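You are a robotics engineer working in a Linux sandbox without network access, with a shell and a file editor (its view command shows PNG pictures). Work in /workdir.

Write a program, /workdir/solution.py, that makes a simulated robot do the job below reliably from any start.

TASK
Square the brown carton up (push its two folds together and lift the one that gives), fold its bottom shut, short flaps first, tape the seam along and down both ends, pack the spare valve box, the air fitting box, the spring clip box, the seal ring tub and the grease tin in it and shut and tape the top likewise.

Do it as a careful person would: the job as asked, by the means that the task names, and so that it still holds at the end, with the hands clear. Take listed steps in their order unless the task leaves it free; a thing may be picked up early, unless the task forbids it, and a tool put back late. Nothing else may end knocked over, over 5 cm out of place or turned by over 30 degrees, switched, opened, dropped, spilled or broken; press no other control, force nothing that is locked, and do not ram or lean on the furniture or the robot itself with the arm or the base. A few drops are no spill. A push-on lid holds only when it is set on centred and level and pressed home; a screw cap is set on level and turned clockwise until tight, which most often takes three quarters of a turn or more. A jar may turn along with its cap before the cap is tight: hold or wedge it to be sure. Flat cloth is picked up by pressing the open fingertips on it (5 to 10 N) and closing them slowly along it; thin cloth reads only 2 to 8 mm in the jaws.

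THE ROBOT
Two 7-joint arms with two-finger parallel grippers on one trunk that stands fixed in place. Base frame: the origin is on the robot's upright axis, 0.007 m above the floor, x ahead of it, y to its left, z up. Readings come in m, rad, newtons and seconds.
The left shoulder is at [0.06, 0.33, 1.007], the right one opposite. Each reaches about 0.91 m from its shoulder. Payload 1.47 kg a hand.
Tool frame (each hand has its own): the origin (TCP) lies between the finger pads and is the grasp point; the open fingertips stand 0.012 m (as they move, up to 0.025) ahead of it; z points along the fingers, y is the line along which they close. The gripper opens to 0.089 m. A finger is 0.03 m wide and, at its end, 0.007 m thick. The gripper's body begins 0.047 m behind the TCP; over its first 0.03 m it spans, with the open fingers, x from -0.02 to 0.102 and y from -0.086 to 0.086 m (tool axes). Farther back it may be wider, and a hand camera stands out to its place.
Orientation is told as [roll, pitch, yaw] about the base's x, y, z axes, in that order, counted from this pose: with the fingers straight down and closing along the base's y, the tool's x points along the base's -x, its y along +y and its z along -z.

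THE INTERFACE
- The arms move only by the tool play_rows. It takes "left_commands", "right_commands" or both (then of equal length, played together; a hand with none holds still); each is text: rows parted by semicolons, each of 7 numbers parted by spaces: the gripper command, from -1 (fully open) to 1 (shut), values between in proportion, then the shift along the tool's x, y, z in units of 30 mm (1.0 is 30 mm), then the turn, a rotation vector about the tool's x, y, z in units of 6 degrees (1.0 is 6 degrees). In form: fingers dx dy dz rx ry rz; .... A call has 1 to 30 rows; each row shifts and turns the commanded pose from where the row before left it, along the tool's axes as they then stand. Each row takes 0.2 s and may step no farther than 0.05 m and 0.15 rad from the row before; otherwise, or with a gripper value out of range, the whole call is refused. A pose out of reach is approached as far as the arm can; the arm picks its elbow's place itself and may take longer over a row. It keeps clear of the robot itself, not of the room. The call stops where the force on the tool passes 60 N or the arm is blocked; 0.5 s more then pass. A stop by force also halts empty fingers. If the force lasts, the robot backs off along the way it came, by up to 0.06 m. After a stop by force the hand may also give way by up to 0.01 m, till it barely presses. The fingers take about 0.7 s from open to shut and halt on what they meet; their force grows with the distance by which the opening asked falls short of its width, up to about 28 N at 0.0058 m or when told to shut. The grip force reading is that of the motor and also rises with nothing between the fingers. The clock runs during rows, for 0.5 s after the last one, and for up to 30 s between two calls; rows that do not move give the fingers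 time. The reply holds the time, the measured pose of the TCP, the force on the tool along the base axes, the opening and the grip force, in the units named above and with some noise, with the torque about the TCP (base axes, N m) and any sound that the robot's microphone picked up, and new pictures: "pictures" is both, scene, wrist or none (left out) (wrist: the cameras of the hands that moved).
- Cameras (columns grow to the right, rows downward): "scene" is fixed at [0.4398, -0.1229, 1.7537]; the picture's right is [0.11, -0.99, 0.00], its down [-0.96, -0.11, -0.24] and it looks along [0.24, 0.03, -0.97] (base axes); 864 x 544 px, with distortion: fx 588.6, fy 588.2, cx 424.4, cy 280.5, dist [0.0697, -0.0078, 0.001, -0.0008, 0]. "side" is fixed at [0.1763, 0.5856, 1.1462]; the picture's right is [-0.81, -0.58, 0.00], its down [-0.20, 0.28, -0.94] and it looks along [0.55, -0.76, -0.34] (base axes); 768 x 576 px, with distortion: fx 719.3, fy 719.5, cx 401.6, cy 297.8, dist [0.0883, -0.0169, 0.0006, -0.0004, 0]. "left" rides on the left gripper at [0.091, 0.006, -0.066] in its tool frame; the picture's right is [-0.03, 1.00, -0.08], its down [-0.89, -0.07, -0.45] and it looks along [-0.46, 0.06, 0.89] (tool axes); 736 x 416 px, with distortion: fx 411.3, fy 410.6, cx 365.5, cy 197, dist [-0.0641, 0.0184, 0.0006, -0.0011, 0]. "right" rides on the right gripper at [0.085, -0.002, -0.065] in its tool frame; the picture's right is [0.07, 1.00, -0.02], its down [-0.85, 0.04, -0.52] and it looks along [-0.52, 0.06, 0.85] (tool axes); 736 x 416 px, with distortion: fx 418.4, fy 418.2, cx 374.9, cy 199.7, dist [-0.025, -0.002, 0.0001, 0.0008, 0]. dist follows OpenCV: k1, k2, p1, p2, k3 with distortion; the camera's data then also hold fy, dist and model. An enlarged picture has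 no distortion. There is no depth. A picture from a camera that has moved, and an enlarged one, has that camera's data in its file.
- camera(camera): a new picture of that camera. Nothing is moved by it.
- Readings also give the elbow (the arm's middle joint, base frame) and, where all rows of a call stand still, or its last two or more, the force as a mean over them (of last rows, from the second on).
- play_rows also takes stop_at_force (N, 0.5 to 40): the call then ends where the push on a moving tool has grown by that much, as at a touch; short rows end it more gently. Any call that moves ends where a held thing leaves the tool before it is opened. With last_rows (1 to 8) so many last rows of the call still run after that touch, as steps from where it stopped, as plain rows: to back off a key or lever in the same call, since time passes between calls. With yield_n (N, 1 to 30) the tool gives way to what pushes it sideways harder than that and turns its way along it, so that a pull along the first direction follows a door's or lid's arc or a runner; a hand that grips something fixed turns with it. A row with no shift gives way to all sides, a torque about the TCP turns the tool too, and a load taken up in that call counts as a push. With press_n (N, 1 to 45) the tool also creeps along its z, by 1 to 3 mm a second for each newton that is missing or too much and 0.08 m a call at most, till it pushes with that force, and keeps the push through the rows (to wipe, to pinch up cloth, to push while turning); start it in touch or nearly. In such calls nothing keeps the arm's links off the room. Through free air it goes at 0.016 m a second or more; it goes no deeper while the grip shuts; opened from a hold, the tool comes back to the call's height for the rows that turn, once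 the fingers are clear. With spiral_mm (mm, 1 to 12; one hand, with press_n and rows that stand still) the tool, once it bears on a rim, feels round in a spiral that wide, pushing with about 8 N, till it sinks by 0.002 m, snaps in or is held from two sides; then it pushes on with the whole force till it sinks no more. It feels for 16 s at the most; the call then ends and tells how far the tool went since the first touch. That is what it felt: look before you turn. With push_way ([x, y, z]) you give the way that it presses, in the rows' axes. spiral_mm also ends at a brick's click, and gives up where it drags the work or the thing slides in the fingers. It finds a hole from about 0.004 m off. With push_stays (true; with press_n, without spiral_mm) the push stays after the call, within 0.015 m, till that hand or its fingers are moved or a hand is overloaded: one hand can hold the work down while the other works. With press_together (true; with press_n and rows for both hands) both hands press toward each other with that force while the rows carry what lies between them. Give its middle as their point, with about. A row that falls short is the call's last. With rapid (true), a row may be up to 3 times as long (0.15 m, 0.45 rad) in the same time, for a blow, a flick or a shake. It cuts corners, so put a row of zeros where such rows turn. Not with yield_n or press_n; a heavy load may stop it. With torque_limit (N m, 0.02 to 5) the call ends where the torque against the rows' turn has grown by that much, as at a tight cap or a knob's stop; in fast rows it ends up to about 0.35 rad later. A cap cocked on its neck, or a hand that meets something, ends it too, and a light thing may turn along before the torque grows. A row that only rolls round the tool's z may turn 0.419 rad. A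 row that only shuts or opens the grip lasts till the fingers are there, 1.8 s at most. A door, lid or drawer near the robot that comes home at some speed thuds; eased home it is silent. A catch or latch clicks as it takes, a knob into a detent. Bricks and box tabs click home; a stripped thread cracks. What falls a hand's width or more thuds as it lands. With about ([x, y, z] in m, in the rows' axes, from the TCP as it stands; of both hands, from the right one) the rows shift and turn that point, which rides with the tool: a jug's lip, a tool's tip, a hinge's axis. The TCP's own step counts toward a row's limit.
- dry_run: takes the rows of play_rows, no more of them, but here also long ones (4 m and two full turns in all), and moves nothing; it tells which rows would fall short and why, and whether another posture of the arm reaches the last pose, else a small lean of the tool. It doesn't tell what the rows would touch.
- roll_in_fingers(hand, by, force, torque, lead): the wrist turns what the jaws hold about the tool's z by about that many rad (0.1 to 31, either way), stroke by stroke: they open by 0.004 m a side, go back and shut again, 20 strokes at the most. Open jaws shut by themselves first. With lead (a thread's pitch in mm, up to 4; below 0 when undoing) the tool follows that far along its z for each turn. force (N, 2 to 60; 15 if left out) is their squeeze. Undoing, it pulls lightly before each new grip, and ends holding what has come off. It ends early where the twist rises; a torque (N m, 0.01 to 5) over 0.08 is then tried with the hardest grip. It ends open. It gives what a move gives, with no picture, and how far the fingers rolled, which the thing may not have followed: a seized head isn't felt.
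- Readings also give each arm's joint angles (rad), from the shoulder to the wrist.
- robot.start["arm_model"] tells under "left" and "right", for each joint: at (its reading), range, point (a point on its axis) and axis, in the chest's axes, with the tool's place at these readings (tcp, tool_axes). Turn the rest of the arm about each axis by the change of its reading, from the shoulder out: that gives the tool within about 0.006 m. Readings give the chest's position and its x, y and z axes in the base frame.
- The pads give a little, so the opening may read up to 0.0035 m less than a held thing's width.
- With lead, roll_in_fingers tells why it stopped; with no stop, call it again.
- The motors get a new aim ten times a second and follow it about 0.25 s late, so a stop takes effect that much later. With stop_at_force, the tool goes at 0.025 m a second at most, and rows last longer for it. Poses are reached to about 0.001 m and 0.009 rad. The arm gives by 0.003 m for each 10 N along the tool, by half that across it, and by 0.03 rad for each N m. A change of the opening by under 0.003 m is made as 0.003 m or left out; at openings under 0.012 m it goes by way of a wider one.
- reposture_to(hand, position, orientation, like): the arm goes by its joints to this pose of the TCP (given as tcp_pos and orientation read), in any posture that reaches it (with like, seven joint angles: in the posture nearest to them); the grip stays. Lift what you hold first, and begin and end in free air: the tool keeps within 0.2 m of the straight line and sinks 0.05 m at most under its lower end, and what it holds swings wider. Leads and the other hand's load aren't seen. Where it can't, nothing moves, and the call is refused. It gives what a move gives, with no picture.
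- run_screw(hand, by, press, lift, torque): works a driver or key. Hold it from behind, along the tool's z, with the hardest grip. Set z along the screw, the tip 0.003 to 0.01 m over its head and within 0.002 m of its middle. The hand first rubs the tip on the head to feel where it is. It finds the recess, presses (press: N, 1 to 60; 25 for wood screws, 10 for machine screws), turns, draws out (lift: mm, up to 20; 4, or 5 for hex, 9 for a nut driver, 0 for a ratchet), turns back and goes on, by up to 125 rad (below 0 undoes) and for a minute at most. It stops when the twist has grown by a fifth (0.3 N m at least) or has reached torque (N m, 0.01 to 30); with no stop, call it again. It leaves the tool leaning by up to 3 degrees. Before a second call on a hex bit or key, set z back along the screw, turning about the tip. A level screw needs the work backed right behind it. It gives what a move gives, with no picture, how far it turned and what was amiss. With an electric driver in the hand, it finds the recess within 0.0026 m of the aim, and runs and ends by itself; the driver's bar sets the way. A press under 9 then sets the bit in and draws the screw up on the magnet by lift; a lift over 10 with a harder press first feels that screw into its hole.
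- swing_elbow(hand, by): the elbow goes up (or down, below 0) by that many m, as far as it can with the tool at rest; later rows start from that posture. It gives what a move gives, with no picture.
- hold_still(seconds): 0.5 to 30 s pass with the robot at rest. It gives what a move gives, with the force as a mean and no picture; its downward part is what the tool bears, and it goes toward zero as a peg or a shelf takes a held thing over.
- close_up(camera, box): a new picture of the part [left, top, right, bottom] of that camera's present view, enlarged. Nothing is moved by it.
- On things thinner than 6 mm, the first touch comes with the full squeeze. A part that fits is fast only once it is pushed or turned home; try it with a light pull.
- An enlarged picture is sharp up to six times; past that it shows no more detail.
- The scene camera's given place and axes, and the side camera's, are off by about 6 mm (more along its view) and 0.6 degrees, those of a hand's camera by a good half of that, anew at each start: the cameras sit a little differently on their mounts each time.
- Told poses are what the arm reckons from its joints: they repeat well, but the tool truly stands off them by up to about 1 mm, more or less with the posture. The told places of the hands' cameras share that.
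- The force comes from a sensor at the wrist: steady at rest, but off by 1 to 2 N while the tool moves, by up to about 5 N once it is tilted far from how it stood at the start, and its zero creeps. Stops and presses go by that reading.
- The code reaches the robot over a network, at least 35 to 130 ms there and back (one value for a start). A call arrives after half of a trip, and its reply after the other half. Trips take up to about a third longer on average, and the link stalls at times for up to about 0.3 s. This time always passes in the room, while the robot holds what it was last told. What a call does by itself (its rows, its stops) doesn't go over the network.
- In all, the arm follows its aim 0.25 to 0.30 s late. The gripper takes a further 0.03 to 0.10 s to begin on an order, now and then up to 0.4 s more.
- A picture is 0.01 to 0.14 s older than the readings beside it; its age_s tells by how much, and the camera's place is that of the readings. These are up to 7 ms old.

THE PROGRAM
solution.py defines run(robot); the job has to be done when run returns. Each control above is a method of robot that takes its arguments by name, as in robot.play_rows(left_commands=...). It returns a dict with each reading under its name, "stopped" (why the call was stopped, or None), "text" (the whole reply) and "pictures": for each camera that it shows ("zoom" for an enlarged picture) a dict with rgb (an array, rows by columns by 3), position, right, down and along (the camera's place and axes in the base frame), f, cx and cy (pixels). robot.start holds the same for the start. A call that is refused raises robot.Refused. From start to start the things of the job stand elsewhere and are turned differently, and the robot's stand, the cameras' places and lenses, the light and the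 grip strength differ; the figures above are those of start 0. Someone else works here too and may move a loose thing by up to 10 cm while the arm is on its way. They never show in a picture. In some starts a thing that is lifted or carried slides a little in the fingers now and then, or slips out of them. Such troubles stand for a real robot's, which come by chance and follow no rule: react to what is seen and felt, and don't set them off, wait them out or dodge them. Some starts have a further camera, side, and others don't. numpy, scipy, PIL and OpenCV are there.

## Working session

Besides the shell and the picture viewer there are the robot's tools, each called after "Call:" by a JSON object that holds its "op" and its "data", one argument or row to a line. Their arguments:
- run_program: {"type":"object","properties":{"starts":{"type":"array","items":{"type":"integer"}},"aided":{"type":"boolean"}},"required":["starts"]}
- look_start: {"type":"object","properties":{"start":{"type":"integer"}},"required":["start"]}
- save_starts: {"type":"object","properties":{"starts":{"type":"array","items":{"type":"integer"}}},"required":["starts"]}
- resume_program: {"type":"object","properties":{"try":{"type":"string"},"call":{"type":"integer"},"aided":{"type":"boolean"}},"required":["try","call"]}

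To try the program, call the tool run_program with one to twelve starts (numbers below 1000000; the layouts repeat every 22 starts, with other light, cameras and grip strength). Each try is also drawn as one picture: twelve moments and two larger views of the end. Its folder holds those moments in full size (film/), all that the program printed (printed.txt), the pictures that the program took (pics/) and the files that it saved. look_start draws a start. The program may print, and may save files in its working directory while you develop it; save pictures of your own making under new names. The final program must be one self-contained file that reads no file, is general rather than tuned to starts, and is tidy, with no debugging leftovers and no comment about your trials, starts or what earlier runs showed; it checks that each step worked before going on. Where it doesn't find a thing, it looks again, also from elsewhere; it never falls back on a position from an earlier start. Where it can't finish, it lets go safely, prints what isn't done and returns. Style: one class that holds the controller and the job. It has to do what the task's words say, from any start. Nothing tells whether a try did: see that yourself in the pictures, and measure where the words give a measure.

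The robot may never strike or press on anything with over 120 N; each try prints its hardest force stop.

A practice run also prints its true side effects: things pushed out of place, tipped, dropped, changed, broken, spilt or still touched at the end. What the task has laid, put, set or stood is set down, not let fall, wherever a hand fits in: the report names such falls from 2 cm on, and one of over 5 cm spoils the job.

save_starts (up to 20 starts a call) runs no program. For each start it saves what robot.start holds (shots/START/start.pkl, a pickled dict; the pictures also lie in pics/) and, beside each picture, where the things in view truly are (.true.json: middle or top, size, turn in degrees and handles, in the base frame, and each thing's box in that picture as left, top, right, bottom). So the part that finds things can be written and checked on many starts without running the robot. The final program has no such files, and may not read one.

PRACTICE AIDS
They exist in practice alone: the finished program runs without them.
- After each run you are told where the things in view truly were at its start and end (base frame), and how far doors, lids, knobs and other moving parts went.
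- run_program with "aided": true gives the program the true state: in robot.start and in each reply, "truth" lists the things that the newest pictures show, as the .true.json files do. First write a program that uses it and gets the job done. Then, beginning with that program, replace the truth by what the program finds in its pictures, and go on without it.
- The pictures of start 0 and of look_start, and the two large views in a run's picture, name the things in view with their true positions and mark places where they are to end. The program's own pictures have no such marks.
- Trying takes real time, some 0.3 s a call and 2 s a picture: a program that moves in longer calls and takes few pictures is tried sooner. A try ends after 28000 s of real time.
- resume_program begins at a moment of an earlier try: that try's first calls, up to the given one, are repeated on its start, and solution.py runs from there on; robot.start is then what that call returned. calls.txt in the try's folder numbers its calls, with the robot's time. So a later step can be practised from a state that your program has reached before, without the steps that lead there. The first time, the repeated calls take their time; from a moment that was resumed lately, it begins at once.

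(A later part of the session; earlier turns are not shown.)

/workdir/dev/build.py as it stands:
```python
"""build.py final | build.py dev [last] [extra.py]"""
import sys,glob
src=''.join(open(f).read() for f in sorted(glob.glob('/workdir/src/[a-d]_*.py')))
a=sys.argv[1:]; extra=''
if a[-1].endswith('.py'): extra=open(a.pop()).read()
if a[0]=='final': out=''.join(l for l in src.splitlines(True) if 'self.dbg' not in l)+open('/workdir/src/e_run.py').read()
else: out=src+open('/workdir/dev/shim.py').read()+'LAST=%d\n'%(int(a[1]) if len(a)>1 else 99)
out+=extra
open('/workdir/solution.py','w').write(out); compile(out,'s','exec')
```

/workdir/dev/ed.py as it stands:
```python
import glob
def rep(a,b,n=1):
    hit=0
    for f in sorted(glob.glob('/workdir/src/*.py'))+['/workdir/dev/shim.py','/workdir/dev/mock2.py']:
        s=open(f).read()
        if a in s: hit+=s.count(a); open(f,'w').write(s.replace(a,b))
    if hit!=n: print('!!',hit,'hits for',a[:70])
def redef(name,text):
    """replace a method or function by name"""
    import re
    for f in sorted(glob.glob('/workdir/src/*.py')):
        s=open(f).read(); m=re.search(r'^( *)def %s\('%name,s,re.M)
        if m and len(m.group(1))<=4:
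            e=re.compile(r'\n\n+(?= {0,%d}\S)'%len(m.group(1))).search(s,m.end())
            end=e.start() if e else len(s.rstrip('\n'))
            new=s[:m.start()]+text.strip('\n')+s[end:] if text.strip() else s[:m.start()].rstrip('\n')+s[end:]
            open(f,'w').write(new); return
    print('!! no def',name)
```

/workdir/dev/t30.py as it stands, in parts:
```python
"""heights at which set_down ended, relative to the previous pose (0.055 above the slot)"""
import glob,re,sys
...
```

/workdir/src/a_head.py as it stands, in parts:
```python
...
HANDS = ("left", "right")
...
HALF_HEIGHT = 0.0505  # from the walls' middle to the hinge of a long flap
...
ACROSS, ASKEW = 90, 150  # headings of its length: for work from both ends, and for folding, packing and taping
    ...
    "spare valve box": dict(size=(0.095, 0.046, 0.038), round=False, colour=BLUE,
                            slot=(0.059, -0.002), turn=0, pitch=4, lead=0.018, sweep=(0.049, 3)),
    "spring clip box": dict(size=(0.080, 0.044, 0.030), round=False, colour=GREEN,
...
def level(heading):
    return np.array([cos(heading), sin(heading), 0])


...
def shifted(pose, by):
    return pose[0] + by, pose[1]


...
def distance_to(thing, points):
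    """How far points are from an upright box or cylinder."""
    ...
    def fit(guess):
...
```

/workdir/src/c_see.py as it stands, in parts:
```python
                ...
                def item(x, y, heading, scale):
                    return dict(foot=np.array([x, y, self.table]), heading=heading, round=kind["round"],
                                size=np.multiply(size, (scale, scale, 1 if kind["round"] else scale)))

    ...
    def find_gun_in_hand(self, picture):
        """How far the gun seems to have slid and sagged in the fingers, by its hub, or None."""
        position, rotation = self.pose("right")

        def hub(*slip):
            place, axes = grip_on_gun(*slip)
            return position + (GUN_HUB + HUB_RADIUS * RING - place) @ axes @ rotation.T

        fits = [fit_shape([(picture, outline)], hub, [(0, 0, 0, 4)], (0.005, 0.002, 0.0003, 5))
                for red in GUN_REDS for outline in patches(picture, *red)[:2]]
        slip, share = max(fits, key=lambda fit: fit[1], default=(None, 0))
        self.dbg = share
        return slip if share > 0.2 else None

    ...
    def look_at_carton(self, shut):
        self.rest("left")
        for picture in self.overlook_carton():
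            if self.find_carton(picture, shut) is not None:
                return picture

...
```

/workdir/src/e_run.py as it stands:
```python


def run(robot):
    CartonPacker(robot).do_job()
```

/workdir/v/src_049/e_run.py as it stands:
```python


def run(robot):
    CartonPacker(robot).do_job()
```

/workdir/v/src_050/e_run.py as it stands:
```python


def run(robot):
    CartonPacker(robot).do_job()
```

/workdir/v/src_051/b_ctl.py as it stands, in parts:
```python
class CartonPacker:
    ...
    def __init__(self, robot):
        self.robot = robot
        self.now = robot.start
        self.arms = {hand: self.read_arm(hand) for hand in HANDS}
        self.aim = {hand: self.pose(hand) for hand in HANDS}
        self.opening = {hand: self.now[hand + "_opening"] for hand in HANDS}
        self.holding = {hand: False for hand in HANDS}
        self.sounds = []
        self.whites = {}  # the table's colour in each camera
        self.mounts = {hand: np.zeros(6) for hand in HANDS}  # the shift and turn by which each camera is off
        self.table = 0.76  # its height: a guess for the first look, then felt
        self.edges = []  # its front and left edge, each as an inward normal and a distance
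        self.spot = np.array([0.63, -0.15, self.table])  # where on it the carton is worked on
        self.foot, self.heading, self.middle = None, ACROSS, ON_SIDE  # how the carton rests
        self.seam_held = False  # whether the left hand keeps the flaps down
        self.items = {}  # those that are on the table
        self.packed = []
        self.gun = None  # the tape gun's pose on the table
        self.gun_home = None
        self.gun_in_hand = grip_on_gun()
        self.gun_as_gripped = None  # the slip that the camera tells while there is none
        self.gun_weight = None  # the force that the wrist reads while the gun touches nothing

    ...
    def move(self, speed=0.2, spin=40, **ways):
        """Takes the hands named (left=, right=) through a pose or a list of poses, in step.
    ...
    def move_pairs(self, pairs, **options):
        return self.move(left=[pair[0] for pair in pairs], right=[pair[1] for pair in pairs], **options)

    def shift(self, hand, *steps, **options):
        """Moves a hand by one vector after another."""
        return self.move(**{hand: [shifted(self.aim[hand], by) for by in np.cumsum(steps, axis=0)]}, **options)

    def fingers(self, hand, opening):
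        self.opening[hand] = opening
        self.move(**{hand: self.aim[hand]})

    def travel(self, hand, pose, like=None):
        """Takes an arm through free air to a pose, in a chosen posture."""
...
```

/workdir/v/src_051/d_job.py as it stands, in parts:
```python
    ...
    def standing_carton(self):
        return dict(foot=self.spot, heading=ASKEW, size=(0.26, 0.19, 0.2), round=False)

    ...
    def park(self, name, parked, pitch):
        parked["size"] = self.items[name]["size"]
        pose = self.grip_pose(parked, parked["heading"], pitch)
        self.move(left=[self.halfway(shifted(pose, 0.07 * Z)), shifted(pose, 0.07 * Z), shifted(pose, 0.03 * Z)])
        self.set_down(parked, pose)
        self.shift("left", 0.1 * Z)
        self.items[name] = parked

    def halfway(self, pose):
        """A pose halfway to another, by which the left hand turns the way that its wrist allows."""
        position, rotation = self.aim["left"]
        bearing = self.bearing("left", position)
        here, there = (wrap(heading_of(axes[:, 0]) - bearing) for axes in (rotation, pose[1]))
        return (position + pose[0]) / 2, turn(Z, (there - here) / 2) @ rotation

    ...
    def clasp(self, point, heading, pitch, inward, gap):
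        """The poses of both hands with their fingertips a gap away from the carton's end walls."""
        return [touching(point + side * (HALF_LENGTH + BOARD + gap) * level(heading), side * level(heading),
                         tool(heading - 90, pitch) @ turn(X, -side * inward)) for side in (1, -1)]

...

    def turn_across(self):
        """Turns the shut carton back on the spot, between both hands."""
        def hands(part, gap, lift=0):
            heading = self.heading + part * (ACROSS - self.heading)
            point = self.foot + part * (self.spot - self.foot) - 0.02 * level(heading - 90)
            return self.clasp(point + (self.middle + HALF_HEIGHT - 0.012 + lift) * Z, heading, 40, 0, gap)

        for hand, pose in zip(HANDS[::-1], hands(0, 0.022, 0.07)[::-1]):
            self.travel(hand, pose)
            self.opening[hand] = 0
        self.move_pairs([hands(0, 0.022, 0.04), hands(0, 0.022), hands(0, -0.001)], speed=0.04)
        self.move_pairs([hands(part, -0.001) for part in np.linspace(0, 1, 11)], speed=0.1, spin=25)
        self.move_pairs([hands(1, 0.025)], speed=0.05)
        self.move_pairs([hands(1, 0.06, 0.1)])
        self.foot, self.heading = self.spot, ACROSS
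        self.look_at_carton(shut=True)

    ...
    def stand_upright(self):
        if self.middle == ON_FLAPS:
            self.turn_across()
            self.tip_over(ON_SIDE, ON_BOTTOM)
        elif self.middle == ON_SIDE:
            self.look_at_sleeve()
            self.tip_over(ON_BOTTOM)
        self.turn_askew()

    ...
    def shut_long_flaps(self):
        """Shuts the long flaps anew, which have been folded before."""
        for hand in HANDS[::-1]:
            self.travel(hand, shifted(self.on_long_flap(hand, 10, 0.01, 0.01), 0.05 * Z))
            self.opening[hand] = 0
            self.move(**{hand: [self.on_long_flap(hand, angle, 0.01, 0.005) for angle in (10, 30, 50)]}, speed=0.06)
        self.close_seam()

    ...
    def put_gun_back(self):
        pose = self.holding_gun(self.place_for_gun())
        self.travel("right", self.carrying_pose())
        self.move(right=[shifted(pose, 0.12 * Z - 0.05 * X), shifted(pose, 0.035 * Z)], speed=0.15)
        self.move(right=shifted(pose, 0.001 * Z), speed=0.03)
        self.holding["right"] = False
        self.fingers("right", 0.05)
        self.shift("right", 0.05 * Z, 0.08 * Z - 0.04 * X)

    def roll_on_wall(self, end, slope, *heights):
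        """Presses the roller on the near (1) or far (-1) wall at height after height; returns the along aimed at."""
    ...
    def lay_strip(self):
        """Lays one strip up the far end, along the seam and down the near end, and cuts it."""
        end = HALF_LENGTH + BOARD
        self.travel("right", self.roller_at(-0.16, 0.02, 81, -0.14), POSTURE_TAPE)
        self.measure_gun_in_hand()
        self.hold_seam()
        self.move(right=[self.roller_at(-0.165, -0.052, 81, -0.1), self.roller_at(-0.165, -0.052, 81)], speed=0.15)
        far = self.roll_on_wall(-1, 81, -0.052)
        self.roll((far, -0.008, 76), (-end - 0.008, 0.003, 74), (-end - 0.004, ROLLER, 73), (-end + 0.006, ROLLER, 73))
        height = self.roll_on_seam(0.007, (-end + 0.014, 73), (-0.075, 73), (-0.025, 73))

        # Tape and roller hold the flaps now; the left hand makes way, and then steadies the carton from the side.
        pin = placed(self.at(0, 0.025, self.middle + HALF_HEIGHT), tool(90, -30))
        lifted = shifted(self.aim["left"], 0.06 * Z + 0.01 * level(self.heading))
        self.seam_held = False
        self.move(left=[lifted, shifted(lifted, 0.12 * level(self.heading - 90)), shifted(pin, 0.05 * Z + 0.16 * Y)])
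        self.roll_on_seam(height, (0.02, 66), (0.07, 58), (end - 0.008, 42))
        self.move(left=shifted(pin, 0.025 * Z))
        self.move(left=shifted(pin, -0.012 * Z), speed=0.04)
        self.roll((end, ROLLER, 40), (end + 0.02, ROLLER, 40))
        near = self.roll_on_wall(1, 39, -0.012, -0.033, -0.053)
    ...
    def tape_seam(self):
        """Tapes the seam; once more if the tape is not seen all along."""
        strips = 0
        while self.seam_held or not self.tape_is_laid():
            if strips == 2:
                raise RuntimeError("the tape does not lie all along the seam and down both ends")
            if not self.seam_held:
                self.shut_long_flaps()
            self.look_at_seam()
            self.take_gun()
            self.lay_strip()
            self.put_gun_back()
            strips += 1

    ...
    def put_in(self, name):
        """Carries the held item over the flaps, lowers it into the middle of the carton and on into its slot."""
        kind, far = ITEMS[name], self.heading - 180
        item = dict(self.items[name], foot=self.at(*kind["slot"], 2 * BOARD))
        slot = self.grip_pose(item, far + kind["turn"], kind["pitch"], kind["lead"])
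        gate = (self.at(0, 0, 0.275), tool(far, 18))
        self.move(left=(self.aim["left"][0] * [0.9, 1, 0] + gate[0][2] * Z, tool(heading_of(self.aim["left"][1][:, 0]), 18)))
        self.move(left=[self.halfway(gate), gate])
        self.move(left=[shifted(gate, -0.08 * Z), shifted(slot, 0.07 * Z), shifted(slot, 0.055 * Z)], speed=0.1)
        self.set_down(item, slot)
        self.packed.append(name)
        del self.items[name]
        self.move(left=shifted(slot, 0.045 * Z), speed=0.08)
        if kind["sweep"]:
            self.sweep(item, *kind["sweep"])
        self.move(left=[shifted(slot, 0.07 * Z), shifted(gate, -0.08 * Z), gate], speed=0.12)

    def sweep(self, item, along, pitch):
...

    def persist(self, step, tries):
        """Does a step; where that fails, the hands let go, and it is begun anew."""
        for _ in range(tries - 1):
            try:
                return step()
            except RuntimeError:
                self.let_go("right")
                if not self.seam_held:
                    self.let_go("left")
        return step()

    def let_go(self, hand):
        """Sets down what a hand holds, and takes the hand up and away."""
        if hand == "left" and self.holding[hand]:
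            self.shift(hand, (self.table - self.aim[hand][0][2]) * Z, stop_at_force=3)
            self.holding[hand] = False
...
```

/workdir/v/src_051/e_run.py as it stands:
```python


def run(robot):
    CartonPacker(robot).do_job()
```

```bash
cd /workdir && python3 - <<'E'
import sys; sys.path.insert(0,'dev')
from ed import *
rep('''        slip, share = max(fits, key=lambda fit: fit[1], default=(None, 0))
        self.dbg = share
''','''        fits = [fit for fit in fits if np.all(np.abs(fit[0]) < (0.014, 0.005, 0.008, 16))]
        slip, share = max(fits, key=lambda fit: fit[1], default=(None, 0))
''')
rep('''        self.move(right=shifted(pose, 0.001 * Z), speed=0.03)
''','''        self.move(right=shifted(pose, 0.001 * Z), stop_at_force=10)
''')
rep('''        far = self.roll_on_wall(-1, 81, -0.052)
''','''        self.sounds = []
        far = self.roll_on_wall(-1, 81, -0.052)
''')
rep('''(-0.075, 73), (-0.025, 73))
''','''(-0.075, 73), (-0.025, 73))
        if "rip" not in self.sounds:
            raise RuntimeError("the tape was not heard to unroll")
''')
rep('sweep=(0.049, 3)','sweep=(0.059, -2)')
redef('set_down','''
    def set_down(self, item, pose, dodge):
        """Lowers the held item to a pose and lets go; if it meets something on the way, it dodges by a vector."""
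        for dodges in range(3):
            if dodges:
                self.shift("left", 0.006 * Z, dodge, speed=0.04)
            self.move(left=shifted(pose, dodges * dodge - 0.008 * Z), stop_at_force=3)
            if self.pose("left")[0][2] - pose[0][2] < 0.014:
                break
        self.holding["left"] = False
        self.fingers("left", item["size"][1] + 0.007)
''')
rep('self.set_down(parked, pose)','self.set_down(parked, pose, -0.025 * Y)')
rep('''        self.move(left=[self.halfway(gate), gate])
        self.move(left=[shifted(gate, -0.08 * Z), shifted(slot, 0.07 * Z), shifted(slot, 0.055 * Z)], speed=0.1)
        self.set_down(item, slot)
        self.packed.append(name)
        del self.items[name]
        self.move(left=shifted(slot, 0.045 * Z), speed=0.08)
''','''        try:
            self.move(left=[self.halfway(gate), gate])
            self.move(left=[shifted(gate, -0.08 * Z), shifted(slot, 0.07 * Z), shifted(slot, 0.055 * Z)], speed=0.1)
            self.set_down(item, slot, 0.011 * level(self.heading - 90))
        finally:  # an item that slips out over the opening is in the carton too
            if not self.holding["left"] and distance_to(self.standing_carton(), self.pose("left")[0] * [1, 1, 0]) < -0.02:
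                self.packed.append(name)
                del self.items[name]
        self.shift("left", 0.045 * Z, speed=0.08)
''')
redef('turn_across','''
    def turn_shut(self, goal):
        """Turns the carton on the spot to a heading, between both hands, once its flaps are folded."""
        def hands(part, gap, lift=0):
            heading = self.heading + part * (goal - self.heading)
            point = self.foot + part * (self.spot - self.foot) - 0.02 * level(heading - 90)
            return self.clasp(point + (self.middle + HALF_HEIGHT - 0.012 + lift) * Z, heading, 40, 0, gap)

        if np.linalg.norm(self.foot - self.spot) < 0.03 and abs(self.heading - goal) < 8:
            return
        for hand, pose in zip(HANDS[::-1], hands(0, 0.022, 0.07)[::-1]):
            self.travel(hand, pose)
            self.opening[hand] = 0
        self.move_pairs([hands(0, 0.022, 0.04), hands(0, 0.022), hands(0, -0.001)], speed=0.04)
        self.move_pairs([hands(part, -0.001) for part in np.linspace(0, 1, 11)], speed=0.1, spin=25)
        self.move_pairs([hands(1, 0.025)], speed=0.05)
        self.move_pairs([hands(1, 0.06, 0.1)])
        self.foot, self.heading = self.spot, goal
        self.look_at_carton(shut=True)
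''')
rep('self.turn_across()','self.turn_shut(ACROSS)')
rep('''            if not self.seam_held:
                self.shut_long_flaps()''','''            if not self.seam_held:
                self.turn_shut(ASKEW)
                self.shut_long_flaps()''')
redef('persist','''
    def persist(self, step, tries):
        """Does a step; where that fails, the hands let go, and it is begun anew."""
        for tried in range(tries):
            try:
                if tried:
                    self.let_go("right")
                    if not self.seam_held:
                        self.let_go("left")
                step()
                return
            except RuntimeError:
                if tried == tries - 1:
                    raise
''')
E
cat dev/mall.sh; python3 dev/build.py dev; dev/mall.sh 10 2>&1 | cut -c1-200 | tail -30; python3 dev/build.py dev
```

```text
#!/bin/bash
# mall.sh nsteps [from to]
cd /workdir; export OMP_NUM_THREADS=1; a=${2:-0}; b=${3:-21}; (python3 dev/mock2.py $1 $(seq $a 2 $b) > /tmp/m1 2>&1 & python3 dev/mock2.py $1 $(seq $((a+1)) 2 $b) > /tmp/m2 2>&1; wait); cat /tmp/m1 /tmp/m2 | cut -c1-190
clasp (-0.04, -0.04) clasp (0, 0) 4 ok t 624 cpu 1 parks 3 0.018 0.47
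pull valve 0.13 clasp (-0.1, -0.1) clasp (0, 0) 6 ok t 640 cpu 1 parks 3 0.018 0.46
pull fitting 0.04 clasp (-0.07, -0.07) clasp (0, 0) pullgun pullgun 8 ok t 661 cpu 1 parks 3 0.018 0.45
clasp (-0.04, -0.04) clasp (0, 0)    !jump left 3 [-1.34 -0.24  1.81  2.33 -0.94 -0.22  1.08] [-0.78 -0.07  1.29  2.31 -1.13 -0.06  1.17]
   !jump left 4 [-0.78 -0.07  1.29  2.31 -1.13 -0.06  1.17] [ 0.08 -0.14  0.5   2.4  -0.61 -0.01  0.7 ]
10 ok t 650 cpu 1 parks 5 0.018 0.51
clasp (0, 0) 12 ok t 590 cpu 1 parks 2 0.018 0.46
pull valve 0.2 clasp (-0.04, -0.04) clasp (0, 0) 14 ok t 653 cpu 1 parks 4 0.017 0.31
clasp (-0.07, -0.07) clasp (0, 0) 16 ok t 655 cpu 1 parks 5 0.017 0.46
clasp (-0.04, -0.04) clasp (0, 0) 18 ok t 624 cpu 1 parks 3 0.018 0.39
pull clip 0.12 clasp (0, 0) 20 ok t 601 cpu 2 parks 2 0.017 0.47
clasp (-0.04, -0.04) clasp (0, 0) 1 ok t 636 cpu 1 parks 4 0.017 0.26
pull clip 0.14 clasp (0, 0) 3 ok t 633 cpu 1 parks 4 0.018 0.46
clasp (0, 0)    !jump left 4 [-0.22  0.11  0.7   2.19 -1.41  0.01  1.33] [-0.19 -0.04  0.71  2.32 -0.66 -0.03  0.68]
    right hand out of reach row 9 err 0.021 q [ 0.15  0.01  0.37  2.24 -0.71 -0.04  3.03]
5 FAIL tape the top a pose was out of reach ['tape_seam:1482', 'lay_strip:1456', 'roll_on_seam:56', 'roll:59'] t 562 cpu 1 parks 3 0.018 0.08 right roll:1435<roll:59<roll_on_seam:56<lay_stri
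nudge clasp None nudge clasp None clasp (-0.07, -0.07) clasp (0, 0) 7 ok t 666 cpu 1 parks 4 0.018 0.46
pull valve 0.22 clasp (-0.1, -0.1) clasp (0, 0)    !jump left 4 [-0.39 -0.04  0.93  2.3  -1.18 -0.01  1.21] [ 0.09 -0.14  0.5   2.39 -0.6   0.01  0.7 ]
9 ok t 658 cpu 1 parks 4 0.017 0.5
pull clip 0.15 clasp (-0.1, -0.1) clasp (0, 0) pullgun pullgun 11 ok t 708 cpu 2 parks 6 0.018 0.46
clasp (-0.04, -0.04) clasp (0, 0) 13 ok t 641 cpu 1 parks 4 0.018 0.45
clasp (-0.1, -0.1) clasp (0, 0)    !jump left 1 [ 0.07  0.11  0.45  2.17 -1.31  0.02  1.27] [ 0.03 -0.01  0.5   2.27 -0.81  0.01  0.82]
   !jump left 3 [-1.4  -0.19  1.89  2.37 -0.68 -0.22  0.8 ] [-0.79 -0.08  1.29  2.35 -0.89 -0.09  0.93]
   !jump left 4 [-0.79 -0.08  1.29  2.35 -0.89 -0.09  0.93] [ 0.12 -0.13  0.45  2.4  -0.5  -0.02  0.57]
15 ok t 622 cpu 1 parks 3 0.018 0.43
pull clip 0.07 clasp (0, 0)    !jump left 2 [-0.05  0.08  0.56  2.19 -1.04  0.02  1.  ] [-0.05 -0.03  0.61  2.27 -0.47  0.03  0.51]
pullgun pullgun pullgun     right hand out of reach row 9 err 0.019 q [-0.38 -0.02  0.92  2.27 -0.68 -0.05  3.03]
17 FAIL tape the top a pose was out of reach ['tape_seam:1482', 'lay_strip:1456', 'roll_on_seam:56', 'roll:59'] t 606 cpu 1 parks 3 0.018 0.03 right roll:1435<roll:59<roll_on_seam:56<lay_str
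clasp (-0.04, -0.04) clasp (0, 0) 19 ok t 624 cpu 1 parks 3 0.017 0.09 right roll_on_wall:52<lay_strip:1460<tape_seam:1482<<mod
clasp (0, 0) 21 ok t 604 cpu 1 parks 3 0.017 0.45
```

```bash
cd /workdir && python3 - <<'E'
import sys; sys.path.insert(0,'dev')
from ed import *
rep('''            self.turn_shut(ACROSS)
''','''            self.look_at_carton(shut=True)
            self.turn_shut(ACROSS)
''')
E
python3 dev/build.py dev; df -h /workdir | tail -1
```

```text
/dev/vda        252G  5.6G   76G   7% /
```

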